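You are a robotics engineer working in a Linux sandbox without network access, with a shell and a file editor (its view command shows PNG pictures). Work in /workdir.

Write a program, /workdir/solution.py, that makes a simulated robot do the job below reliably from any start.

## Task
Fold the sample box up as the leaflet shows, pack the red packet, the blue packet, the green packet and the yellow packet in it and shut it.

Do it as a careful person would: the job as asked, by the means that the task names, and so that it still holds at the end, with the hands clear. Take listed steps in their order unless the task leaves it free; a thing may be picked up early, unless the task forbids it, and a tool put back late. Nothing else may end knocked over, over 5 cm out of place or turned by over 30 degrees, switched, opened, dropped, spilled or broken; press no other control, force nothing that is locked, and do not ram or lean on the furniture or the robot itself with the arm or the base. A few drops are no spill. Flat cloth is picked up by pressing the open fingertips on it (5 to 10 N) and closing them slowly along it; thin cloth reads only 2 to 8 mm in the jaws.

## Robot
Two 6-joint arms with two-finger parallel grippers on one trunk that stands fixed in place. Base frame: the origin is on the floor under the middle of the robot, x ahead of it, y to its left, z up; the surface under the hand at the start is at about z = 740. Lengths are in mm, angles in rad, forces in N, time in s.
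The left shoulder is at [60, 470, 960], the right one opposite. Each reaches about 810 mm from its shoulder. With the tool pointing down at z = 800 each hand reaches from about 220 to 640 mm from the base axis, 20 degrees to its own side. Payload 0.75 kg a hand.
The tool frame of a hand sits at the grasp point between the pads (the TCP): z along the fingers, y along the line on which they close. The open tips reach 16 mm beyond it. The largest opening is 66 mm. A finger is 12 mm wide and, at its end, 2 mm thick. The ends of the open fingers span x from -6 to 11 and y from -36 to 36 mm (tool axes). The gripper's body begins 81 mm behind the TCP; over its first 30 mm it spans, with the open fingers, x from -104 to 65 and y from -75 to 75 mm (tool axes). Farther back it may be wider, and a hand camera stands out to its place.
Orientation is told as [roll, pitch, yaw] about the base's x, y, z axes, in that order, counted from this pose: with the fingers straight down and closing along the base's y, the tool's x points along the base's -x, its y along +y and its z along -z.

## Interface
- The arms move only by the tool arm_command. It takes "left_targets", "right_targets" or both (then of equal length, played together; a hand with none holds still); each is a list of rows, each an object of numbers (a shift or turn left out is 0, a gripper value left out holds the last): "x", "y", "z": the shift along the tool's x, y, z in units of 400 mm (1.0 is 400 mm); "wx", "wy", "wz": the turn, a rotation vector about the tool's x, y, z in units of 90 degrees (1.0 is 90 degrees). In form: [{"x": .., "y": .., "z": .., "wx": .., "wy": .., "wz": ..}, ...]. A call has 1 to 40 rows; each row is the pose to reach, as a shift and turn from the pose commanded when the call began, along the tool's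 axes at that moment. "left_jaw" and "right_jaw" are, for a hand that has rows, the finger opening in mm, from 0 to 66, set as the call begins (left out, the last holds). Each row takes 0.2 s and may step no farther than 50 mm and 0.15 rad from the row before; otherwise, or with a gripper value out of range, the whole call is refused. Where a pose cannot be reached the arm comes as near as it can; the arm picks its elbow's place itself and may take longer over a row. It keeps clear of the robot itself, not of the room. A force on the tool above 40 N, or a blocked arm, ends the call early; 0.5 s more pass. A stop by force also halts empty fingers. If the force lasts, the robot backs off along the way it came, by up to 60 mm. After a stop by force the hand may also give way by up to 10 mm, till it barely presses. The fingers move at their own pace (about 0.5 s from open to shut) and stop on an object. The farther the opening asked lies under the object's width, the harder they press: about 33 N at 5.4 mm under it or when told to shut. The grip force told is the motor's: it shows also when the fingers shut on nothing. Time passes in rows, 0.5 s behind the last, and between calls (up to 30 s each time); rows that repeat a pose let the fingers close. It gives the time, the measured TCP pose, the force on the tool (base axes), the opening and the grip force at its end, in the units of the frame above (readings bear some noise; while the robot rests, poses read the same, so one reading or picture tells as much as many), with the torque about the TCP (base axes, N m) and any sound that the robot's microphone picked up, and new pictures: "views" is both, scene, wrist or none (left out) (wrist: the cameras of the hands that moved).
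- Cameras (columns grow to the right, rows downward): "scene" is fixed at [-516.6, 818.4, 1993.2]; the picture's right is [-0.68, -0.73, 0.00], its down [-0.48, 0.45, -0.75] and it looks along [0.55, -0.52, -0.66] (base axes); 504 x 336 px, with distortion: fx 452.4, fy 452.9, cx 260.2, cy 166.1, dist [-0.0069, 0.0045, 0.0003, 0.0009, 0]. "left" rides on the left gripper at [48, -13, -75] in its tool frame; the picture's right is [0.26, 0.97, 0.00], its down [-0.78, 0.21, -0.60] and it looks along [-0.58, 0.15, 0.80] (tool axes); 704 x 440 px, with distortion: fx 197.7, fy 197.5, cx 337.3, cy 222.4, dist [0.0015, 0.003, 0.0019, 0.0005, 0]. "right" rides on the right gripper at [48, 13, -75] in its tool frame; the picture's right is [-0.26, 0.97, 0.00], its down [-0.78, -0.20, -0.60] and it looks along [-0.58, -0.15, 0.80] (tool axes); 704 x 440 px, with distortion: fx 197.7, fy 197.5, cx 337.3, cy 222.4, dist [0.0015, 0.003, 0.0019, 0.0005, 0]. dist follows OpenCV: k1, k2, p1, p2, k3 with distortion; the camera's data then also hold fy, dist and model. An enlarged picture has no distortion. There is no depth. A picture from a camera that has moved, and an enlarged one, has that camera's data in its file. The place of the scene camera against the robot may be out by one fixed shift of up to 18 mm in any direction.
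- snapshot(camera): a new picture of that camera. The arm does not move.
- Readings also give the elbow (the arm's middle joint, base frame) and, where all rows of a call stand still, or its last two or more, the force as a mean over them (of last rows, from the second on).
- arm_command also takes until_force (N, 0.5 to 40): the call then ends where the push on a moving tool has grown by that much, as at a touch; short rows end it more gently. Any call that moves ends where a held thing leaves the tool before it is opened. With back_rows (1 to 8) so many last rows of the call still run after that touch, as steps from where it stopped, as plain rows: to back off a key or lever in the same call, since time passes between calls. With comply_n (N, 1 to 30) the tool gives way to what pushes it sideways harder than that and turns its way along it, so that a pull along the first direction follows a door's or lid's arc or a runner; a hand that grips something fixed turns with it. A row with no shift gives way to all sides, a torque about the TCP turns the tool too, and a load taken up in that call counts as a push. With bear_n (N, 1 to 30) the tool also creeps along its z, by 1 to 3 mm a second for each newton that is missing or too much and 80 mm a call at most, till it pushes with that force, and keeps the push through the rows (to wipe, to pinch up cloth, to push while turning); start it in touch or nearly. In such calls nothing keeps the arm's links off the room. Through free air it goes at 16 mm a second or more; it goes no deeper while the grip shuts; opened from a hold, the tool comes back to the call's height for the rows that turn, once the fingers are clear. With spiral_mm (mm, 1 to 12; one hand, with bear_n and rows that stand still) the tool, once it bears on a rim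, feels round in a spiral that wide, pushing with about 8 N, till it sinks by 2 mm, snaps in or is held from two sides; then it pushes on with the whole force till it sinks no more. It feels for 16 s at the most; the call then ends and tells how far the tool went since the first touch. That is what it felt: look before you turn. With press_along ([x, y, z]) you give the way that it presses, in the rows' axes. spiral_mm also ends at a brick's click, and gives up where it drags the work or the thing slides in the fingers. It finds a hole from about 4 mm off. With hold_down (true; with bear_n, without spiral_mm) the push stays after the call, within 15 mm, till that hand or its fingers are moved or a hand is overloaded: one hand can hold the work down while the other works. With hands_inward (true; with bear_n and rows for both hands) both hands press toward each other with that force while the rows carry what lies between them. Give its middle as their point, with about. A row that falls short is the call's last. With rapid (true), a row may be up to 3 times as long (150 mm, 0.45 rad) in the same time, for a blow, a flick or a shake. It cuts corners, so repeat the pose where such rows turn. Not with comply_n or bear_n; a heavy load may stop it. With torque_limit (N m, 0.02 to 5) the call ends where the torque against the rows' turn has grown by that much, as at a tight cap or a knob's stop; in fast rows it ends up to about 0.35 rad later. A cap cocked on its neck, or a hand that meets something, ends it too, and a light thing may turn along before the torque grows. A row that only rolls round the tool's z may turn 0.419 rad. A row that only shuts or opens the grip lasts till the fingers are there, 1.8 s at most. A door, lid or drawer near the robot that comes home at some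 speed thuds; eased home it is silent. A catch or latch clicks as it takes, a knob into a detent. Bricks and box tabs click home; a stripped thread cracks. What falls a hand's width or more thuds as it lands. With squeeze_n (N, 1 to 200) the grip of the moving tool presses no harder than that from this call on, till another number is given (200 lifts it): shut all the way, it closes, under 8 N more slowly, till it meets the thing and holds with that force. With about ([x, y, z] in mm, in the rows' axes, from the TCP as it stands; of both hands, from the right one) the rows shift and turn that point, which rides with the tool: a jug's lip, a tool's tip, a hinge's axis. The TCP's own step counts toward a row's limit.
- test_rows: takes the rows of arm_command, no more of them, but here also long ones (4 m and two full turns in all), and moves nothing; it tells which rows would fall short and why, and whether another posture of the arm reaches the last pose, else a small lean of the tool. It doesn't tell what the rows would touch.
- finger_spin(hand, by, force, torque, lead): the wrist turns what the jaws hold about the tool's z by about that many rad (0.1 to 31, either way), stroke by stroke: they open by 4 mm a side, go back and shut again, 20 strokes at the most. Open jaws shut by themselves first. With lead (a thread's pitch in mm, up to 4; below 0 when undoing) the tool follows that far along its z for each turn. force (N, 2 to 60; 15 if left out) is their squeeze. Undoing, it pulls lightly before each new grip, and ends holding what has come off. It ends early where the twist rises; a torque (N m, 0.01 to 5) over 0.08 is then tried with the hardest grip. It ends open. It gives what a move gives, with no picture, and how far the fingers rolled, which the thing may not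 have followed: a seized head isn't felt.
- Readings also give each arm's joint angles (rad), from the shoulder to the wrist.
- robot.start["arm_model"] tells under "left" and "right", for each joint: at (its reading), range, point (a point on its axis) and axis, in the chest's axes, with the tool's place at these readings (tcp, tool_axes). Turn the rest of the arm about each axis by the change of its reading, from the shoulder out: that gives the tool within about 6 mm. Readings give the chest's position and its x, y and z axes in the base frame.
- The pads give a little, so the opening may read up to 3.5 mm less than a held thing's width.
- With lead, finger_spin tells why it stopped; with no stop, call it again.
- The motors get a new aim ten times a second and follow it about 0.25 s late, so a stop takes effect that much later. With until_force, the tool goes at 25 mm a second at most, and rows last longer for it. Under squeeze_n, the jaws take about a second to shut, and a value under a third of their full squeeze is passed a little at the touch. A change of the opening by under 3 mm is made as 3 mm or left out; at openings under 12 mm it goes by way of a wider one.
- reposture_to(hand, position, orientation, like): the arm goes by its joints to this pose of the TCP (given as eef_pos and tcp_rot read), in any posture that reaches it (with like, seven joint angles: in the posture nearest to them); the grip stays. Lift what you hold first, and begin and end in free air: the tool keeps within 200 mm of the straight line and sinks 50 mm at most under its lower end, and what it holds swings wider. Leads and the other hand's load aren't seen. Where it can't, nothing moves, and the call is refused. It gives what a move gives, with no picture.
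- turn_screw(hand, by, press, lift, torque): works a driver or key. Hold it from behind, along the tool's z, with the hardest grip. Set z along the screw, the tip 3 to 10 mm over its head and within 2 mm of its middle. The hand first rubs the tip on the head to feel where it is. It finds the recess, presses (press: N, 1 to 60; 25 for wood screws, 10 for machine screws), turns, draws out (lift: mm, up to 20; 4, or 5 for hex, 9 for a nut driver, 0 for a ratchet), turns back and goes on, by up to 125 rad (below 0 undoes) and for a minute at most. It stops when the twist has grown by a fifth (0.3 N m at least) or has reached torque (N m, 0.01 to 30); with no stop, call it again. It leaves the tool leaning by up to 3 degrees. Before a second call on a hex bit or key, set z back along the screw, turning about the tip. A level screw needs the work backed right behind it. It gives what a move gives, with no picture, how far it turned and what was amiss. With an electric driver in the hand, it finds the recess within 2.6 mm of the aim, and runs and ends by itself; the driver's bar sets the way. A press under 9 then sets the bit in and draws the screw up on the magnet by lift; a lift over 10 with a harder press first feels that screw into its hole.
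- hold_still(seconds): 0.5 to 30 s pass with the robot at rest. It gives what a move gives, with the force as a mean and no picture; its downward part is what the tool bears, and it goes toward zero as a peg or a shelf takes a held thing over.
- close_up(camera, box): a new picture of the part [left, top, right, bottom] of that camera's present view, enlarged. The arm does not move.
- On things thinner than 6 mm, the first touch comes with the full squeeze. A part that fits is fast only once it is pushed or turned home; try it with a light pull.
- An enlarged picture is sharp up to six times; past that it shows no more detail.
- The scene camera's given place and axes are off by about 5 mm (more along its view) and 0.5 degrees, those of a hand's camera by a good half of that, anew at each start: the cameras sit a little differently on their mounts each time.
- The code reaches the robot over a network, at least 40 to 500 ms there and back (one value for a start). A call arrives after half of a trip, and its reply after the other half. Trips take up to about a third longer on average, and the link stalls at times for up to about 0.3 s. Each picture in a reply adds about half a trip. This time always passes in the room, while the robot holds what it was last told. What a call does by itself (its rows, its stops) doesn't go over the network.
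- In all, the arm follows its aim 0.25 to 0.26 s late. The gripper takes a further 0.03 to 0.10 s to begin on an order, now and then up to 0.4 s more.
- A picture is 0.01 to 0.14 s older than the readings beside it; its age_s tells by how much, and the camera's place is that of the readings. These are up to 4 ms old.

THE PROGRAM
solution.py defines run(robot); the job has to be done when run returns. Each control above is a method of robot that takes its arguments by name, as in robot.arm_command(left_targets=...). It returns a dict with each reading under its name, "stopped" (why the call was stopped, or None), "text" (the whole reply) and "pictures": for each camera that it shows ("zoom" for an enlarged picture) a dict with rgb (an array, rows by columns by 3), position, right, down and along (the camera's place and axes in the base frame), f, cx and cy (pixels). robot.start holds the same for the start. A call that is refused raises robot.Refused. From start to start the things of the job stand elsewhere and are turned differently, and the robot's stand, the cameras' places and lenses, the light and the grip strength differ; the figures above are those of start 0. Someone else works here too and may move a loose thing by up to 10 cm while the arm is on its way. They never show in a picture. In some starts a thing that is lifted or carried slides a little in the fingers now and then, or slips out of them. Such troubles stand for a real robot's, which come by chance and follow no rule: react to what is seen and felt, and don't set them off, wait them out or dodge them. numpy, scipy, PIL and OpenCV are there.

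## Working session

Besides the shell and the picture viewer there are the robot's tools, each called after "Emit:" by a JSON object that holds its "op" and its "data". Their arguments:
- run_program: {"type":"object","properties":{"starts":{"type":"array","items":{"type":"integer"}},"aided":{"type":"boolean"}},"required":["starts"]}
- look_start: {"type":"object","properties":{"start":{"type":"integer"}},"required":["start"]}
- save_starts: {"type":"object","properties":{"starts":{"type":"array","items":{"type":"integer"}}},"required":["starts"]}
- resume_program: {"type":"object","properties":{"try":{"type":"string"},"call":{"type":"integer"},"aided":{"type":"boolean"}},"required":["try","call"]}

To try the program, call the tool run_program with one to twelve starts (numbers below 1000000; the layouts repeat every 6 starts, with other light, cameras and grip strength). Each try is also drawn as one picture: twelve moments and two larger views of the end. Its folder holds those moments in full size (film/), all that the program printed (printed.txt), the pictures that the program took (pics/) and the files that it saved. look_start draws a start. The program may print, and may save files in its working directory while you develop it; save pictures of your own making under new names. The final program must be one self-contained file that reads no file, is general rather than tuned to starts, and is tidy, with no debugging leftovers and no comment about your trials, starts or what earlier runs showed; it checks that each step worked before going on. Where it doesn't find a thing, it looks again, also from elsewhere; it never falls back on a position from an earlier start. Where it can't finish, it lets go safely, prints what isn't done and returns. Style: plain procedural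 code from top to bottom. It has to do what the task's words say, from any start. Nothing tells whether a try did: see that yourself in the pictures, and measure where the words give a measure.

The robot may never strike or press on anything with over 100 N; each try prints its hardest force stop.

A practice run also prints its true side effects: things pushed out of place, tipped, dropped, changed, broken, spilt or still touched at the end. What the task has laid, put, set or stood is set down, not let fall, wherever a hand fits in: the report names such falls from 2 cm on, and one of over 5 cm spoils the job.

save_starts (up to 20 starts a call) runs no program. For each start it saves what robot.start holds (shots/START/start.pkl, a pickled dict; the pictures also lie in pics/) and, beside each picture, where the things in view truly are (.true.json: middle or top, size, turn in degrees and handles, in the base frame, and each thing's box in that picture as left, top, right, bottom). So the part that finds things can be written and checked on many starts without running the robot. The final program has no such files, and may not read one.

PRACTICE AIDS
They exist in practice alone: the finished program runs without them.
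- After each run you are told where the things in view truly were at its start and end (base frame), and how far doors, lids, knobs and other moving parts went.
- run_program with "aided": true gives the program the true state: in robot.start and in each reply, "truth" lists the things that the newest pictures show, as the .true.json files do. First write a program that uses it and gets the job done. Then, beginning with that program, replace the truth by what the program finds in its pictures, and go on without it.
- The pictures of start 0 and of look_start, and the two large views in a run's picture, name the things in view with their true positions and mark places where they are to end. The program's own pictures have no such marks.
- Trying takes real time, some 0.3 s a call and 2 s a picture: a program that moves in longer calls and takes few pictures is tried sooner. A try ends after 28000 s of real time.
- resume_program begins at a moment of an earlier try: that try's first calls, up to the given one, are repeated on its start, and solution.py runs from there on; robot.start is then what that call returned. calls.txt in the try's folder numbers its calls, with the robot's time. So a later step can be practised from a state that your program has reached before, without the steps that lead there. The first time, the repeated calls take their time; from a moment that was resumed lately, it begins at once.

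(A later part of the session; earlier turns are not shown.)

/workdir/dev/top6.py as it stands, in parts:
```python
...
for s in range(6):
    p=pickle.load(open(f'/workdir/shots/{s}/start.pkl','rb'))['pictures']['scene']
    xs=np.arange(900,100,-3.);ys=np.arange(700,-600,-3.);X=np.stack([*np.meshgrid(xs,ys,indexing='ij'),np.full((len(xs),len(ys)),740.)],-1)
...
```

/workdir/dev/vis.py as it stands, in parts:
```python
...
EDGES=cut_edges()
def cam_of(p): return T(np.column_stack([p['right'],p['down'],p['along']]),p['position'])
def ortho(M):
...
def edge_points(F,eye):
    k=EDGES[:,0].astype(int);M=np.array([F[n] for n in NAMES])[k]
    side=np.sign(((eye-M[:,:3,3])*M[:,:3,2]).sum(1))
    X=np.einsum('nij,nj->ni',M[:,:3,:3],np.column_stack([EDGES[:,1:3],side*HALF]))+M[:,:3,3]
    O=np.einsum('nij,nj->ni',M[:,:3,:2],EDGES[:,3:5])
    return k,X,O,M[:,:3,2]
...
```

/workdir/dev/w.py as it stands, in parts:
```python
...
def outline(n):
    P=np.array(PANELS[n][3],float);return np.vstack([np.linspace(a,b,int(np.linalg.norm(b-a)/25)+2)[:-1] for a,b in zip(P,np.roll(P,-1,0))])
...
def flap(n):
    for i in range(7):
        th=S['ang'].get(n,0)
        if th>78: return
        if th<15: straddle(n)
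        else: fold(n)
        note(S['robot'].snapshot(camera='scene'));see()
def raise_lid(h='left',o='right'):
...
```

```bash
cd /workdir/dev; cat > s1.py <<'EOF'
"""Folds the sample box, packs the four packets in it and shuts it.

Lengths are in mm. A pose is a 4x4 matrix; a hand's pose is that of the point between its fingertips.
The box frame sits in the middle of the floor panel, with y towards the lid and x across.
"""
import itertools

import cv2
import numpy as np
from scipy.optimize import least_squares
from scipy.spatial.transform import Rotation

rad, inv, norm = np.radians, np.linalg.inv, np.linalg.norm
HANDS = ("left", "right")
COLOURS = ("red", "blue", "green", "yellow")
TABLE = 740.0
DOWN = np.array([0, 0, -1.0])

link = {}                           # the robot and its last reply
arms = {h: {} for h in HANDS}       # calibration and present command of each arm
box = {"place": None, "angle": {}}  # x, y and yaw of the box; the angle of each crease in degrees
packets = {}                        # pose and size of each packet


# ---------------------------------------------------------------- geometry

def rx(a):
    c, s = np.cos(a), np.sin(a)
    return np.array([[1, 0, 0], [0, c, -s], [0, s, c]])


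def ry(a):
    c, s = np.cos(a), np.sin(a)
    return np.array([[c, 0, s], [0, 1, 0], [-s, 0, c]])


def rz(a):
    c, s = np.cos(a), np.sin(a)
    return np.array([[c, -s, 0], [s, c, 0], [0, 0, 1]])


def pose(axes, position=(0, 0, 0)):
    m = np.eye(4)
    m[:3, :3], m[:3, 3] = axes, position
    return m


def shift(x=0, y=0, z=0):
    return pose(np.eye(3), (x, y, z))


def moved(m, points):
    return np.asarray(points, float) @ m[:3, :3].T + m[:3, 3]


def twist(v, about=np.zeros(3)):
    """The motion that turns by the rotation vector v[3:] about a point and shifts by v[:3]."""
    r = Rotation.from_rotvec(v[3:6]).as_matrix()
    return pose(r, v[:3] + about - r @ about)


def turn(axis, degrees, about):
    return twist(np.r_[0, 0, 0, axis * rad(degrees)], about)


def diff(a, b):
    return np.r_[a[:3, 3] - b[:3, 3], Rotation.from_matrix(a[:3, :3] @ b[:3, :3].T).as_rotvec()]


def blend(a, b, part):
    return twist(diff(b, a) * part, a[:3, 3]) @ a


def tool(position, pointing, closing):
    z = np.array(pointing, float) / norm(pointing)
    y = np.array(closing, float) - z * np.dot(closing, z)
    y /= norm(y)
    return pose(np.column_stack([np.cross(y, z), y, z]), position)


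def between(a, b, degrees):
    return a * np.cos(rad(degrees)) + b * np.sin(rad(degrees))


# ---------------------------------------------------------------- the arms

SHOULDER = {"left": np.array([60, 470, 960.0]), "right": np.array([60, -470, 960.0])}
MIRROR = {"left": -1, "right": 1}
UPPER_ARM, FOREARM, WRIST_TO_TCP, TCP_TO_TIP = np.array([59.6, 0, 300.0]), 300.0, 199.75, 16.0
LOWEST = np.array([-3.054, -1.815, 0.035, -3.054, -1.8326, -3.054])
HIGHEST = np.array([3.054, 1.2217, 3.107, 3.054, 2.199, 3.054])
STIFFNESS = np.array([55, 280, 240, 80, 120, 30.0])  # N m per rad
UPRIGHT = np.diag([-1.0, 1, -1])
BENCH = np.array([430, 0, TABLE])
# Expected size of the errors in six joint readings, the camera's mount and the arm's mount.
CALIBRATION_SPREAD = np.r_[.025, .012, .012, .06, .04, .06, 2.5, 2.5, 2.5, .004, .004, .004,
                           15, 15, 4, .006, .006, .04]


def linkage(h, q):
    """The TCP pose, the joint axes and a point on each axis."""
    s = MIRROR[h]
    r1 = rz(s * q[0])
    r2 = r1 @ ry(q[1])
    r3 = r2 @ ry(q[2])
    r4 = r3 @ rz(s * q[3])
    r5 = r4 @ ry(q[4])
    elbow = SHOULDER[h] + r2 @ UPPER_ARM
    wrist = elbow + r3[:, 2] * FOREARM
    axes = np.array([s * r1[:, 2], r1[:, 1], r2[:, 1], s * r3[:, 2], r4[:, 1], s * r5[:, 2]])
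    points = np.array([SHOULDER[h], SHOULDER[h], elbow, wrist, wrist, wrist])
    return pose(r5 @ rz(s * q[5]), wrist + r5[:, 2] * WRIST_TO_TCP), axes, points


def forward(h, q):
    return linkage(h, q)[0]


def jacobian(h, q):
    tcp, axes, points = linkage(h, q)
    return np.vstack([np.cross(axes, tcp[:3, 3] - points).T, axes.T])


def inverse(h, tcp):
    s, upper = MIRROR[h], norm(UPPER_ARM)
    x, y, z = tcp[:3, 3] - WRIST_TO_TCP * tcp[:3, 2] - SHOULDER[h]
    c = (x * x + y * y + z * z - upper ** 2 - FOREARM ** 2) / (2 * upper * FOREARM)
    if c > 1:
        return None
    waist, bend, crank = np.arctan2(y, x), np.arccos(c), np.arctan2(UPPER_ARM[0], UPPER_ARM[2])
    lift = np.arctan2(np.hypot(x, y), z) - np.arctan2(FOREARM * np.sin(bend), upper + FOREARM * c)
    w = (rz(waist) @ ry(lift + bend)).T @ tcp[:3, :3]
    return np.array([s * waist, lift - crank, bend + crank, s * np.arctan2(w[1, 2], w[0, 2]),
                     np.arccos(np.clip(w[2, 2], -1, 1)), s * np.arctan2(w[2, 1], -w[2, 0])])


def gravity(h, q):
    """The torque of the arm's own weight at each joint."""
    tcp, axes, points = linkage(h, q)
    masses = ((0.6 * points[2] + 0.4 * points[1], 0.8, 2), (0.5 * (points[2] + points[3]), 0.75, 3),
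              (points[3] + tcp[:3, 2] * 90, 0.8, 6))
    return sum((np.cross(centre - points, DOWN * 9.81e-3 * kg) * axes).sum(1) * (np.arange(6) < carriers)
               for centre, kg, carriers in masses)


def call(name, **arguments):
    reply = getattr(link["robot"], name)(**arguments)
    if "left_eef_pos" in reply:
        link["reply"] = reply
    return reply


def width(h):
    return link["reply"][h + "_width"]


def reading(h):
    reply = link["reply"]
    return pose(Rotation.from_euler("xyz", reply[h + "_tcp_rot"]).as_matrix() @ UPRIGHT, reply[h + "_eef_pos"])


def joints(h):
    """The joint readings, refined by the finer reading of the TCP."""
    q = np.array(link["reply"][h + "_joint angles"])[[0, 1, 3, 4, 5, 6]]
    weight = np.repeat([1 / 0.1, 1 / 0.0004], 3)
    j = jacobian(h, q) * weight[:, None]
    return q + np.linalg.solve(j.T @ j + np.eye(6) / 0.0007 ** 2, j.T @ (diff(reading(h), forward(h, q)) * weight))


def true_tcp(h, q, errors):
    return twist(errors[12:], BENCH) @ forward(h, q + errors[:6])


def camera_pose(h, q, errors):
    return true_tcp(h, q, errors) @ arms[h]["mount"] @ twist(errors[6:12])


def tip_at(h, q):
    return true_tcp(h, q, arms[h]["errors"]) @ shift(z=TCP_TO_TIP)


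def tip(h):
    return tip_at(h, joints(h))


def aim(h):
    return tip_at(h, arms[h]["q"])


def joints_for(h, target):
    """The joint readings at which the fingertips truly stand at the target."""
    arm = arms[h]
    q = inverse(h, arm["unmount"] @ target @ shift(z=-TCP_TO_TIP))
    return None if q is None else q - arm["errors"][:6]


def start_arms():
    for h, arm in arms.items():
        q = joints(h)
        # lag: friction band and sag of each joint, and the offset of the robot's own command frame
        lag = np.r_[3.5, 13, 8, 2, 2, 4.5, 0, 2.8, 3, 14, 5, 0, np.zeros(6)] / 1000
        spread = np.r_[1, 2, 2, 1, 1, 1.5, .01, .5, 1, 5, 5, .01, 3000, 3000, 4000, 4, 4, 4] / 1000
        arm.update(q=q, errors=np.zeros(18), unmount=np.eye(4), sightings=[], way=np.zeros(6), bias=np.zeros(6),
                   push=np.zeros(3), lag=lag, lag_cov=np.diag(spread ** 2),
                   mount=inv(reading(h)) @ picture_pose(link["reply"]["pictures"][h]),
                   sent=pose(UPRIGHT, forward(h, q - lag[6:12] * gravity(h, q))[:3, 3]))


def command(h):
    """The pose to command so that the soft joints reach their aim and exert the wanted push."""
    arm = arms[h]
    q, lag = arm["q"], arm["lag"]
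    tcp, axes, points = linkage(h, q)
    torque = np.cross(axes, moved(tcp, (0, 0, TCP_TO_TIP)) - points) @ arm["push"] / 1000
    lead = lag[:6] * arm["way"] - lag[6:12] * gravity(h, q) + arm["bias"] + torque / STIFFNESS
    return inv(twist(lag[12:], BENCH)) @ forward(h, q + lead)


def learn_lag(h):
    """Kalman update of the lag model from where a free move came to rest."""
    arm, q = arms[h], joints(h)
    use = np.abs(arm["way"]) > 0.99
    if q[2] < 0.5 or abs(q[4]) < 0.25 or not use.any():
        return
    lever = np.eye(6)
    lever[:3, 3:] = np.cross(np.eye(3), forward(h, q)[:3, 3] - BENCH).T
    model = np.hstack([np.diag(arm["way"]), -np.diag(gravity(h, q)), -np.linalg.solve(jacobian(h, q), lever)])[use]
    miss = (arm["q"] - q + arm["bias"])[use]
    noise = np.diag((np.array([2, 3, 5, 4, 4, 4])[use] / 1000) ** 2)
    cov = arm["lag_cov"]
    if miss @ np.linalg.solve(model @ cov @ model.T + noise, miss) > 25:
        cov[12:, 12:] += np.diag([15, 15, 15, .02, .02, .02]) ** 2
    gain = cov @ model.T @ inv(model @ cov @ model.T + noise)
    arm["lag"] = arm["lag"] + gain @ miss
    arm["lag_cov"] = cov - gain @ model @ cov


def row(origin, target):
    step = diff(inv(origin) @ target, np.eye(4)) / np.repeat([400, np.pi / 2], 3)
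    return dict(zip(("x", "y", "z", "wx", "wy", "wz"), step.tolist()))


def resume_after_stop(moving, stopped):
    """A stop or a row that fell short makes the measured pose the commanded one."""
    for h in HANDS if stopped else moving:
        arm, q = arms[h], joints(h)
        if h in moving:
            arm["q"] = q
        if stopped and arm["push"][2] > -6:
            sag = arm["lag"][6:12] * gravity(h, q)
            q = q - np.sign(sag) * np.maximum(np.abs(sag) - arm["lag"][:6], 0)
        arm["sent"] = inv(twist(arm["lag"][12:], BENCH)) @ forward(h, q)
        arm["lag_cov"][12:, 12:] += np.diag([6, 6, 6, .01, .01, .01]) ** 2
    holders = {h: [command(h)] * 2 for h in HANDS if h not in moving}
    if stopped and holders:
        send(holders)


def send(commands, **options):
    """Plays a list of commanded poses for each hand; returns why the move ended early, if it did."""
    rows = {h: [arms[h]["sent"]] for h in commands}
    for step in zip(*commands.values()):
        ends = {h: (rows[h][-1], target) for h, target in zip(commands, step)}
        parts = 1 + max(int(max(norm(d[:3]) / 46, norm(d[3:]) / 0.14)) for d in (diff(*e) for e in ends.values()))
        for h in commands:
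            rows[h] += [blend(*ends[h], (i + 1) / parts) for i in range(parts)]
    for first in range(1, len(rows[next(iter(rows))]), 40):
        batch = {h: rows[h][first:first + 40] for h in rows}
        targets = {h + "_targets": [row(arms[h]["sent"], p) for p in batch[h]] for h in batch}
        reply = call("arm_command", **targets, **options)
        for h in batch:
            arms[h]["sent"] = batch[h][-1]
        if reply["stopped"] or "short" in reply["text"]:
            log("STOP", reply["stopped"], [t for t in reply["text"].split("\n") if "short" in t])  #dev
            resume_after_stop(commands, reply["stopped"])
            return reply["stopped"] or "the arm fell short"
    return None


def go_together(paths, pushes=None, step=28, rate=0.1, rest=0, free=False, **options):
    """Moves the hands through equally long lists of poses, each with the given pushes."""
    pushes = pushes or {}
    commands = {h: [] for h in paths}
    for i in range(len(next(iter(paths.values())))):
        origin = {h: (aim(h), arms[h]["push"]) for h in paths}
        gaps = [diff(paths[h][i], origin[h][0]) for h in paths]
        parts = max(1, *[int(np.ceil(max(norm(d[:3]) / step, norm(d[3:]) / rate) - 1e-6)) for d in gaps])
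        for h, part in itertools.product(paths, np.arange(1, parts + 1) / parts):
            arm, (start, push) = arms[h], origin[h]
            q = joints_for(h, blend(start, paths[h][i], part))
            if q is None or (q < LOWEST).any() or (q > HIGHEST).any():
                for g in paths:
                    arms[g]["q"] = joints(g)
                raise RuntimeError(f"the {h} hand cannot reach there")
            change = q - arm["q"]
            arm["way"] = np.clip(arm["way"] + change / 0.002, -1, 1)
            arm["bias"] = arm["bias"] * np.exp(-np.abs(change).max() / 0.3)
            arm["q"] = q
            if h in pushes:
                arm["push"] = push + (pushes[h][i] - push) * part
            commands[h].append(command(h))
    early = send({h: c + c[-1:] * rest for h, c in commands.items()}, **options)
    if early and "held thing" in early:  # a flap that leaves the fingers does not end the move
        h = next(iter(paths))
        here = np.argmin([norm(diff(p, aim(h)) * np.repeat([1, 100], 3)) for p in paths[h]])
        on = min(here + 1, len(paths[h]) - 1)
        go_together({g: p[on:] for g, p in paths.items()}, {g: p[on:] for g, p in pushes.items()}, step, rate, rest)
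    elif early:
        raise RuntimeError(early)
    elif free:
        for h in paths:
            learn_lag(h)


def go(h, path, push=None, jaw=None, **options):
    """Moves one hand to a pose or through a list of poses."""
    path = path if isinstance(path, list) else [path]
    if jaw is not None:
        options[h + "_jaw"] = float(np.clip(jaw, 0, 66))
    go_together({h: path}, None if push is None else {h: np.broadcast_to(push, (len(path), 3))}, **options)


def set_jaw(h, opening, **options):
    send({h: [arms[h]["sent"]]}, **{h + "_jaw": float(np.clip(opening, 0, 66))}, **options)


def press(h, force):
    arm = arms[h]
    torque = jacobian(h, arm["q"])[:3].T @ force / 1000
    arm["push"], arm["way"] = force, np.where(np.abs(torque) > 0.3, np.sign(torque), arm["way"])
    send({h: [command(h)] * 2})


def wait(seconds):
    call("hold_still", seconds=seconds)


def travel(h, target, jaw=None):
    """Goes up, across by the joints above everything on the table, and down to the target."""
    height = max(TABLE + 110, obstacles()[:, 2].max(initial=0) + 45)

    def above(p):
        for part in np.linspace(1, 0, 6):
            raised = shift(z=part * max(0, height - p[2, 3])) @ p
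            q = joints_for(h, raised)
            if q is not None and q[4] > 0.1 and q[2] > 0.4:
                break
        if q is None:
            raise RuntimeError(f"the {h} hand cannot reach there")
        return raised, q

    (start, a), (_, b) = above(aim(h)), above(target)
    across = [tip_at(h, q) for q in np.linspace(a, b, int(np.abs(b - a).max() / 0.07) + 2)[1:]]
    go(h, [start] + across + [target], push=np.zeros(3), jaw=jaw, step=36, rate=0.12, free=True)


def lift_off(h, height=60):
    go(h, aim(h), push=np.zeros(3))
    go(h, shift(z=height) @ aim(h), free=True)

EOF
cat > s2.py <<'EOF'

# ---------------------------------------------------------------- the box

HALF = 1.5  # half the thickness of the card


def mirrored(outline):
    return [(-x, y) for x, y in outline[::-1]]


def symmetric(half):
    return half + mirrored(half)


# name: (parent, point on the crease, direction of the crease, outline), all on the flat blank
PANELS = {
    "floor": (None, (0, 0), (1, 0), symmetric([(101.5, -81.5), (101.5, 81.5)])),
    "front": ("floor", (0, -81.5), (-1, 0), symmetric([(103, -131.5), (103, -81.5)])),
    "top": ("front", (0, -131.5), (-1, 0), symmetric([(99, -138), (99, -131.5)])),
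    "inner": ("top", (0, -138), (-1, 0), symmetric([(96, -187.5), (98.7, -138)])),
    "back": ("floor", (0, 81.5), (1, 0), symmetric([(101.5, 81.5), (101.5, 132)])),
    "lid": ("back", (0, 132), (1, 0), symmetric([(97, 132), (97, 284.5)])),
    "tuck": ("lid", (0, 284.5), (1, 0), symmetric([(91.7, 284.5), (80.3, 326)])),
}
for sign, end, flip in ((-1, "near", mirrored), (1, "far", list)):
    PANELS[f"{end} side"] = ("floor", (sign * 101.5, 0), (0, -sign),
                             flip([(101.5, -79), (151.7, -79), (151.7, 79), (101.5, 79)]))
    PANELS[f"{end} front ear"] = (f"{end} side", (0, -78.5), (-1, 0), flip(
        [(104.7, -139), (139.5, -139), (149.5, -119.3), (149.5, -78.5), (104.7, -78.5)]))
    PANELS[f"{end} back ear"] = (f"{end} side", (0, 78.5), (1, 0), flip(
        [(104.7, 78.5), (149.5, 78.5), (149.5, 115.8), (139.3, 135.5), (104.7, 135.5)]))
    PANELS[f"{end} wing"] = ("lid", (sign * 97, 0), (0, -sign), flip(
        [(97, 138), (105.7, 139.7), (113.3, 144.7), (122, 154.4), (131.2, 168.3), (139, 184.2), (139, 261.3),
         (97, 277.8)]))
    PANELS[f"{end} tab"] = ("inner", (0, -187.5), (-1, 0), flip(
        [(40, -190.7), (72, -190.7), (72, -187.5), (40, -187.5)]))
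NAMES = list(PANELS)
CREASES = [n for n in NAMES[1:] if "tab" not in n]


def with_children(name):
    return [name] + [c for n in NAMES if PANELS[n][0] == name for c in with_children(n)]


def rim(name, spacing):
    """Points along the outline of a panel, with the direction of the outline at each."""
    corners = np.array(PANELS[name][3], float)
    points = []
    for a, b in zip(corners, np.roll(corners, -1, 0)):
        count = max(1, int(norm(b - a) / spacing))
        points += [np.r_[a + (b - a) * (i + 0.5) / count, (b - a) / norm(b - a)] for i in range(count)]
    return np.array(points)


def on_panel(name, points):
    corners = np.array(PANELS[name][3], float)
    edges = np.roll(corners, -1, 0) - corners
    return (((points[:, None] - corners) * edges[:, ::-1] * (1, -1)).sum(-1) < 0).all(1)


def box_frame(place=None):
    x, y, yaw = box["place"] if place is None else place
    return pose(rz(yaw), (x, y, TABLE + HALF))


def panel_frames(angles=None, place=None):
    """For each panel, the motion from the flat blank to the table, with some crease angles replaced."""
    angle = {**box["angle"], **(angles or {})}
    frames = {"floor": box_frame(place)}
    for name in NAMES[1:]:
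        parent, point, (ax, ay), _ = PANELS[name]
        a, point = rad(angle.get(name, 0)), np.r_[point, 0]
        r = rx(ax * a) if ax else ry(ay * a)
        frames[name] = frames[parent] @ pose(r, point - r @ point)
    return frames


def crease(name, along=0, frames=None):
    """A point on a crease, its direction, and the outward and inward directions of the parent panel."""
    parent, point, direction, _ = PANELS[name]
    frame = (frames or panel_frames())[parent]
    axis, up = frame[:3, :2] @ direction, frame[:3, 2]
    return moved(frame, np.r_[point + along * np.abs(direction), 0]), axis, np.cross(up, axis), up


RIM = np.vstack([np.column_stack([rim(n, 4), np.full(len(rim(n, 4)), i)]) for i, n in enumerate(NAMES)])
SLABS = {n: np.array([(x, y, z) for x, y in PANELS[n][3] for z in (-HALF, HALF)]) for n in NAMES}
CARRIES = np.array([[n in with_children(c) for c in CREASES] for n in NAMES])


def packet_corners(packet):
    unit = np.array(list(itertools.product((-0.5, 0.5), (-0.5, 0.5), (0, 1))))
    return moved(packet["pose"], unit * packet["size"])


def obstacles(but=()):
    """Points on everything that stands up from the table."""
    frames = panel_frames()
    points = np.vstack([moved(frames[n], np.vstack([np.c_[rim(n, 25)[:, :2], np.zeros(len(rim(n, 25)))], SLABS[n]]))
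                        for n in NAMES if n not in but] + [packet_corners(p) for p in packets.values()])
    return points[points[:, 2] > TABLE + 8]


# ---------------------------------------------------------------- seeing

def picture_pose(picture):
    axes = np.column_stack([picture["right"], picture["down"], picture["along"]])
    return pose(Rotation.from_matrix(axes).as_matrix(), picture["position"])


def make_view(picture, camera):
    """A picture with its camera pose and its colours, balanced on the teal cloth of the table."""
    rgb = cv2.GaussianBlur(picture["rgb"].astype(np.float32), (0, 0), 0.8) + 4
    red, green, blue = np.moveaxis(rgb, 2, 0)
    warm, sandy, lit = np.log(red / green), np.log(green / blue), rgb.max(2) > 28
    cloth = (warm < -0.18) & (np.abs(sandy) < 0.25) & lit
    if cloth.mean() > 0.03:
        warm, sandy = warm - np.median(warm[cloth]) - 0.32, sandy - np.median(sandy[cloth]) + 0.05
    card = (warm > 0.12) & (sandy > 0.21) & lit
    cloth = (warm < -0.08) & (np.abs(sandy - 0.05) < 0.24) & lit
    masks = {"red": (warm > 0.8) & (sandy < 0.22), "blue": (warm < -0.12) & (sandy < -0.24),
             "green": (warm < -0.3) & (sandy > 0.25), "yellow": (warm < 0.45) & (sandy > 0.95)}
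    return {"picture": picture, "camera": camera, "contrast": red - green,
            "tone": card.astype(np.float32) - cloth, **{c: mask & lit for c, mask in masks.items()}}


def take_view(name):
    picture = call("snapshot", camera=name)["pictures"][name]
    camera = camera_pose(name, joints(name), arms[name]["errors"]) if name in HANDS else picture_pose(picture)
    return make_view(picture, camera)


def project(view, points):
    """Pixels of points, and the points in the camera's frame."""
    p, camera = view["picture"], view["camera"]
    local = (points - camera[:3, 3]) @ camera[:3, :3]
    x, y = (np.clip(local[..., i] / np.maximum(local[..., 2], 1), -20, 20) for i in (0, 1))
    k1, k2, p1, p2, k3 = p.get("dist", np.zeros(5))
    r = np.minimum(x * x + y * y, 6)
    gain = 1 + r * (k1 + r * (k2 + r * k3))
    x, y = x * gain + 2 * p1 * x * y + p2 * (r + 2 * x * x), y * gain + p1 * (r + 2 * y * y) + 2 * p2 * x * y
    return np.stack([p["cx"] + p["f"] * x, p["cy"] + p.get("fy", p["f"]) * y], -1), local


def sample(image, pixels, smooth=False):
    """Values of an image at pixels; zero outside it."""
    if smooth:
        return cv2.remap(image, pixels.astype(np.float32), None, cv2.INTER_LINEAR, borderMode=cv2.BORDER_REPLICATE)
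    u, v = np.moveaxis(np.rint(pixels).astype(int), -1, 0)
    rows, columns = image.shape
    return image[v % rows, u % columns] * ((u >= 0) & (u < columns) & (v >= 0) & (v < rows))


def render(view, frames, names=NAMES, mask=None):
    """The mask of the pixels that the panels cover."""
    mask = np.zeros(view["tone"].shape, np.uint8) if mask is None else mask.copy()
    for name in names:
        corners = SLABS[name]
        halves = (corners + np.roll(corners, 2, 0)) / 2
        pixels, local = project(view, moved(frames[name], np.vstack([corners, halves])))
        if (local[:, 2] > 5).sum() > 3:
            cv2.fillConvexPoly(mask, cv2.convexHull(np.int32(pixels[local[:, 2] > 5] * 16)), 1, shift=4)
    return mask


def silhouette(view, frames):
    """Points on the outline of the box as a camera sees it: panel, position, pixel and outward direction."""
    panel = RIM[:, 4].astype(int)
    m = np.array([frames[n] for n in NAMES])[panel]
    middle = np.einsum("nij,nj->ni", m[:, :3, :2], RIM[:, :2]) + m[:, :3, 3]
    along, face = np.einsum("nij,nj->ni", m[:, :3, :2], RIM[:, 2:4]), m[:, :3, 2]
    pixel = project(view, middle)[0]
    out = (project(view, middle + along)[0] - pixel)[:, ::-1] * (1, -1)
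    out /= norm(out, axis=1, keepdims=True) + 1e-9

    def outwards(direction):
        return np.sign(((project(view, middle + direction)[0] - pixel) * out).sum(1))[:, None]

    out *= outwards(np.cross(along, face))
    points = middle + face * HALF * outwards(face)
    pixel, local = project(view, points)
    keep = (local[:, 2] > 25) & (pixel > 4).all(1) & (pixel < np.array(view["tone"].shape[::-1]) - 5).all(1)
    keep &= sample(render(view, frames), pixel + 2.2 * out) == 0
    return panel[keep], points[keep], pixel[keep], out[keep]


def match_edges(view, frames, reach):
    """For each outline point, the nearest place within reach where card gives way to cloth."""
    panel, points, pixel, out = silhouette(view, frames)
    if not len(panel):
        return panel, points, pixel, out
    offsets = np.arange(-reach - 3, reach + 4.0)
    lines = pixel[:, None] + offsets[:, None] * out[:, None]
    profile, tone = sample(view["contrast"], lines, smooth=True), sample(view["tone"], lines)
    slope = profile[:, :-2] - profile[:, 2:]
    before, here, after = slope[:, 1:-3], slope[:, 2:-2], slope[:, 3:-1]
    edge = (here >= before) & (here > after) & (here > 0.4 * (profile[:, :-6] - profile[:, 6:]))
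    edge &= (tone[:, :-6] > 0) & (tone[:, 6:] < 0)
    at = np.arange(len(panel)), np.where(edge, np.abs(offsets[3:-3]), np.inf).argmin(1)
    fraction = 0.5 * (before - after)[at] / np.minimum((before - 2 * here + after)[at], -1e-6)
    found, seen = edge.any(1), pixel + (offsets[3:-3][at[1]] + fraction)[:, None] * out
    return panel[found], points[found], seen[found], out[found]


def fit(views, reaches, place_spread, angle_spread, camera_spread):
    """Adjusts the box and the cameras until the outline meets the edges in the pictures.

    The spreads tell how far each may be off. Returns the information matrix and the misses in pixels.
    """
    shared = 3 + len(CREASES)
    spread = np.r_[place_spread, place_spread, place_spread / 150, rad([angle_spread.get(n, 0) for n in CREASES]),
                   np.tile(np.repeat(camera_spread, 3), len(views))] + 1e-6
    change, prior = np.zeros(len(spread)), np.diag(spread ** -2.0)
    for reach in reaches:
        frames = panel_frames()
        pivots, axes = np.array([crease(n, 0, frames)[:2] for n in CREASES]).transpose(1, 0, 2)
        slopes, misses = [], []
        for i, view in enumerate(views):
            panel, points, seen, out = match_edges(view, frames, reach)
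            pixel, local = project(view, points)
            camera, depth = view["camera"], local[:, 2:]
            pull = np.c_[out, -(out * local[:, :2]).sum(1, keepdims=True) / depth] @ camera[:3, :3].T
            pull *= view["picture"]["f"] / depth
            j = np.zeros((len(points), len(spread)))
            j[:, :2], j[:, 2] = pull[:, :2], np.cross(points - frames["floor"][:3, 3], pull)[:, 2]
            j[:, 3:shared] = (np.cross(axes, points[:, None] - pivots) * pull[:, None]).sum(-1) * CARRIES[panel]
            j[:, shared + 6 * i:shared + 6 * i + 6] = -np.c_[pull, np.cross(points - camera[:3, 3], pull)]
            slopes.append(j)
            misses.append(((pixel - seen) * out).sum(1))
        j, miss, step = np.vstack(slopes), np.concatenate(misses), np.zeros(len(spread))
        for narrowing in (3, 4.5, 6, 7.5):
            scale = max(reach / narrowing, 0.5)
            weight = 1 / (1 + ((miss + j @ step) / scale) ** 2) ** 2 / scale ** 2
            information = j.T @ (j * weight[:, None]) + prior
            step = -np.linalg.solve(information, j.T @ (weight * miss) + prior @ change)
        change += step
        box["place"] = box["place"] + step[:3]
        for name, d in zip(CREASES, np.degrees(step[3:shared])):
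            box["angle"][name] = box["angle"].get(name, 0) + d
        for view, d in zip(views, step[shared:].reshape(-1, 6)):
            view["camera"] = twist(d, view["camera"][:3, 3]) @ view["camera"]
    return information, np.abs(miss + j @ step)


def mismatch(views):
    """The share of the visible outline that has cloth inside it or card outside it."""
    good = bad = 0
    for view in views:
        _, points, pixel, out = silhouette(view, panel_frames())
        margin = (2 + 3 * view["picture"]["f"] / project(view, points)[1][:, 2:]) * out
        inside, outside = sample(view["tone"], pixel - margin), sample(view["tone"], pixel + margin)
        good += ((inside > 0) & (outside < 0)).sum()
        bad += ((inside == outside) & (inside != 0)).sum()
    return (bad + 1) / (good + bad + 1)


def search_place(views, reach, step, yaw_reach, yaw_step, but=()):
    """Tries a grid of places for the one that puts the panels on card."""
    frames = panel_frames(place=np.zeros(3))
    spots = np.vstack([rim(n, 22) for n in NAMES if n not in but and "tab" not in n and n != "top"])
    owners = [n for n in NAMES if n not in but and "tab" not in n and n != "top" for _ in rim(n, 22)]
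    inset = spots[:, :2] + 4 * spots[:, :1:-1] * (-1, 1)
    points = np.array([moved(frames[n], (*p, 0)) for n, p in zip(owners, inset)])
    offsets = np.array(list(itertools.product(np.arange(-reach, reach + 1, step), repeat=2)), float)
    best = (-np.inf, None)
    for dyaw in rad(np.arange(-yaw_reach, yaw_reach + 1, yaw_step)):
        trial = (points @ rz(box["place"][2] + dyaw).T)[None] + np.c_[offsets + box["place"][:2], 0 * offsets[:, 0]][:, None]
        score = sum(sample(v["tone"], project(v, trial)[0]).sum(1) for v in views) - norm(offsets, axis=1) / 40 - abs(dyaw)
        if score.max() > best[0]:
            best = (score.max(), np.r_[offsets[score.argmax()], dyaw])
    box["place"] = box["place"] + best[1]


def search_angle(views, name):
    """Tries all angles of a crease for the one whose outline covers card and spares cloth."""
    swung, now = with_children(name), box["angle"].get(name, 0)
    still = [render(v, panel_frames(), [n for n in NAMES if n not in swung]) for v in views]

    def score(a):
        frames = panel_frames({name: a})
        return sum(v["tone"][render(v, frames, swung, mask) > 0].sum() for v, mask in zip(views, still)) - abs(a - now) / 2

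    box["angle"][name] = max([now, *range(0, 121, 4)], key=score)


def refit(views, loose=()):
    """Finds the box anew, where the named creases may have turned by any amount."""
    swung = [c for n in loose for c in with_children(n)]
    search_place(views, 24, 6, 6, 2, swung)
    fit(views, (8, 5), 8, {}, (0.1, 0.0003))
    for name in list(loose) * min(len(loose), 2):
        search_angle(views, name)
    fit(views, (6, 4, 3, 2), 4, {n: 5 if n in loose else 0.4 for n in CREASES}, (0.15, 0.0004))


def post(h):
    """The pose from which a hand overlooks the box, out of the other hand's way."""
    frame = box_frame()
    target = moved(frame, (0, 260 if h == "left" else -210, 0))
    away = moved(frame, (-40, 260 if h == "left" else -210, 0))[:2] - SHOULDER[h][:2]
    camera = np.r_[SHOULDER[h][:2] + away * np.clip(norm(away), 280, 450) / norm(away), TABLE + 375]
    across = frame[:3, 0] @ (target - camera)
    p = tool(camera, DOWN * 375 + frame[:3, 0] * across, frame[:3, 1])
    return p @ pose(ry(rad(8)) @ rz(rad(15 * MIRROR[h]) * -1)) @ shift(-48, -13 * MIRROR[h], 91)


def park(h):
    if norm(diff(aim(h), post(h)) * np.repeat([1, 300], 3)) > 30:
        travel(h, post(h), jaw=66)


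def look(*loose):
    """Takes both hands to their posts and finds the box."""
    for h in sorted(HANDS, key=lambda h: aim(h)[2, 3]):
        park(h)
    views = [take_view(h) for h in HANDS]
    keep(views, loose)  #dev
    refit(views, loose)
    if mismatch(views) > 0.15:
        log("  search wide", mismatch(views))  #dev
        search_place(views, 144, 12, 42, 6, [c for n in loose for c in with_children(n)])
        refit(views, loose)
    compare("look", mismatch(views))  #dev
    return views


def glance(h):
    """Refines the place of the box from where a hand stands."""
    views, before = [take_view(h)], box["place"]
    keep(views, ())  #dev
    fit(views, (10, 6, 3, 2), 0.6, {n: 0.3 for n in CREASES}, (0.1, 0.0003))
    compare("  glance", mismatch(views), box["place"] - before)  #dev
    if mismatch(views) > 0.4:
        raise RuntimeError("the box is not where it was")


def find_blank():
    """Finds the flat blank anywhere on the table."""
    box["place"] = np.array([420.0, 0, 0])
    views = [make_view(link["robot"].start["pictures"][h], camera_pose(h, joints(h), arms[h]["errors"])) for h in HANDS]
    for h, y in (("right", -400), ("left", 400)):
        travel(h, tool((300, y, 1000), DOWN, (0, 1, 0)), jaw=66)
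    scene = take_view("scene")
    search_place([scene] + views, 340, 20, 70, 7)
    search_place([scene], 36, 6, 9, 3)
    fit([scene], (6, 4, 3, 2), 10, {}, (0, 0))
    compare("blank", mismatch([scene]))  #dev


def calibrate_view(h):
    """Sights the flat blank and solves for the errors of the arm from all its sightings so far."""
    arm, view = arms[h], take_view(h)
    keep([view], ("cal", h, joints(h)))  #dev
    information, miss = fit([view], (30, 30, 20, 12, 8, 5, 3, 2)[2 * (len(arm["sightings"]) > 2):], 0, {}, (12, 0.07))
    if (miss < 1).sum() < 60 or (miss < 1).mean() < 0.8:
        log("cal BAD", h, len(miss), (miss < 1).sum())  #dev
        return
    cov = 9 * inv(information)[-6:, -6:] + np.diag(np.repeat([0.2, 0.001], 3)) ** 2
    arm["sightings"].append((joints(h), view["camera"], np.linalg.cholesky(inv(cov)).T))

    def misses(x):
        return np.concatenate([weight @ diff(camera_pose(h, q, x * CALIBRATION_SPREAD), camera)
                               for q, camera, weight in arm["sightings"]])

    x = arm["errors"] / CALIBRATION_SPREAD
    for tolerance in (1e9, 1e9, 30, 30):
        r = misses(x)
        j = np.column_stack([(misses(x + e * 1e-3) - r) / 1e-3 for e in np.eye(18)])
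        weight = np.repeat(1 / (1 + (r.reshape(-1, 6) ** 2).sum(1) / tolerance), 6)
        x = x - np.linalg.solve(j.T @ (j * weight[:, None]) + np.eye(18), j.T @ (weight * r) + x)
    arm["errors"] = x * CALIBRATION_SPREAD
    arm["unmount"] = inv(twist(arm["errors"][12:], BENCH))
    arm["chi"] = (misses(x).reshape(-1, 6) ** 2).sum(1)  #dev


def outward(h, point):
    away = (point - SHOULDER[h]) * (1, 1, 0)
    return away / norm(away)


def calibrate():
    """Learns where the fingertips and cameras truly are, with the flat blank as the ruler."""
    spots = (((-70, 60, 150), 5, 0, 0), ((-110, 120, 90), 25, 0.3, -60), ((-20, 90, 110), 15, -0.3, 50),
             ((20, 0, 130), 40, 0, -30), ((-100, -20, 100), 10, 0.25, -85), ((-60, 50, 70), 35, -0.25, 25))
    for h in HANDS:
        s = -MIRROR[h]
        park(h)
        calibrate_view(h)
        for (x, y, z), lean, sideways, roll in spots:
            point = moved(box_frame(), (x, s * y - 40 * (s < 0), z))
            away, closing = outward(h, point), rz(box["place"][2] + rad(s * roll))[:, 1]
            for more in range(0, 60, 5):
                target = tool(point, between(DOWN, away, lean + more) + s * sideways * np.cross(away, DOWN), closing)
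                q = joints_for(h, target)
                if q is not None and q[2] > 0.65:
                    travel(h, target)
                    calibrate_view(h)
                    break
        park(h)
        calibrate_view(h)
        log("cal", h, arms[h]["chi"], arms[h]["errors"][:6] * 1000, arms[h]["errors"][6:9], arms[h]["errors"][12:15])  #dev
        if len(arms[h]["sightings"]) < 4:
            raise RuntimeError("the blank could not be seen well enough")


PACKET_SIZES = ((76, 47, 26), (76, 26, 47), (47, 26, 76))  # lying flat, on a side, on an end
DIRECTIONS = np.array([(np.cos(a), np.sin(a)) for a in np.arange(24) * np.pi / 12])


def find_packet(colour, view):
    """Fits a cuboid round the patch of a colour; returns it with its miss in mm, or None."""
    picture, camera = view["picture"], view["camera"]
    count, labels = cv2.connectedComponents(cv2.dilate(view[colour].astype(np.uint8), np.ones((7, 7))))
    fits = []
    for label in range(1, count):
        pixels = np.argwhere((labels == label) & view[colour])[:, ::-1]
        ray = camera[:3, :3] @ np.r_[(pixels.mean(0) - (picture["cx"], picture["cy"])) / picture["f"], 1]
        depth = (TABLE + 18 - camera[2, 3]) / ray[2]
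        middle, scale = camera[:3, 3] + depth * ray, depth / picture["f"]
        if depth < 0 or len(pixels) * scale ** 2 < 300 or norm((middle - BENCH)[:2] * (1.4, 1)) > 600:
            continue
        extent = (pixels @ DIRECTIONS.T).max(0) + 0.5

        def packet(x, size):
            return {"pose": pose(rz(x[2] / 40), (x[0], x[1], TABLE + 1)), "size": np.array(size)}

        def misses(x, size):
            return ((project(view, packet_corners(packet(x, size)))[0] @ DIRECTIONS.T).max(0) - extent) * scale

        for size, yaw in itertools.product(PACKET_SIZES, (0, 60, 120)):
            found = least_squares(misses, np.r_[middle[:2], 40 * rad(yaw)], args=(size,), loss="soft_l1", max_nfev=20)
            fits.append({**packet(found.x, size), "miss": np.abs(found.fun).mean() + 0.5 * (size[2] > 26)})
    return min(fits, key=lambda f: f["miss"], default=None)

EOF
```

```text
(no output)
```

```bash
cd /workdir; ls; ls dev; wc -l dev/*.py
```

```text
dev
pics
runs
shots
solution.py
start0
__pycache__
ak.py
an1.py
an2.py
an3.py
an4.py
an5.py
an6.py
ctl.py
e1.py
e2.py
e3.py
fits.pkl
kin.py
lib0.py
m.png
m2.png
mont.py
montage.py
o.sh
off.py
ops.py
p1.py
p2.py
p3.py
rect.npy
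rect.py
s1.py
s2.py
top.py
top6.py
vis.py
w.py
    29 dev/ak.py
    27 dev/an1.py
    26 dev/an2.py
    21 dev/an3.py
    23 dev/an4.py
    18 dev/an5.py
    14 dev/an6.py
   209 dev/ctl.py
    32 dev/e1.py
     8 dev/e2.py
    24 dev/e3.py
    13 dev/kin.py
    64 dev/lib0.py
     9 dev/mont.py
    17 dev/montage.py
    10 dev/off.py
   182 dev/ops.py
    13 dev/p1.py
    29 dev/p2.py
    26 dev/p3.py
    23 dev/rect.py
   360 dev/s1.py
   434 dev/s2.py
    15 dev/top.py
    13 dev/top6.py
   121 dev/vis.py
   248 dev/w.py
  2008 total
```

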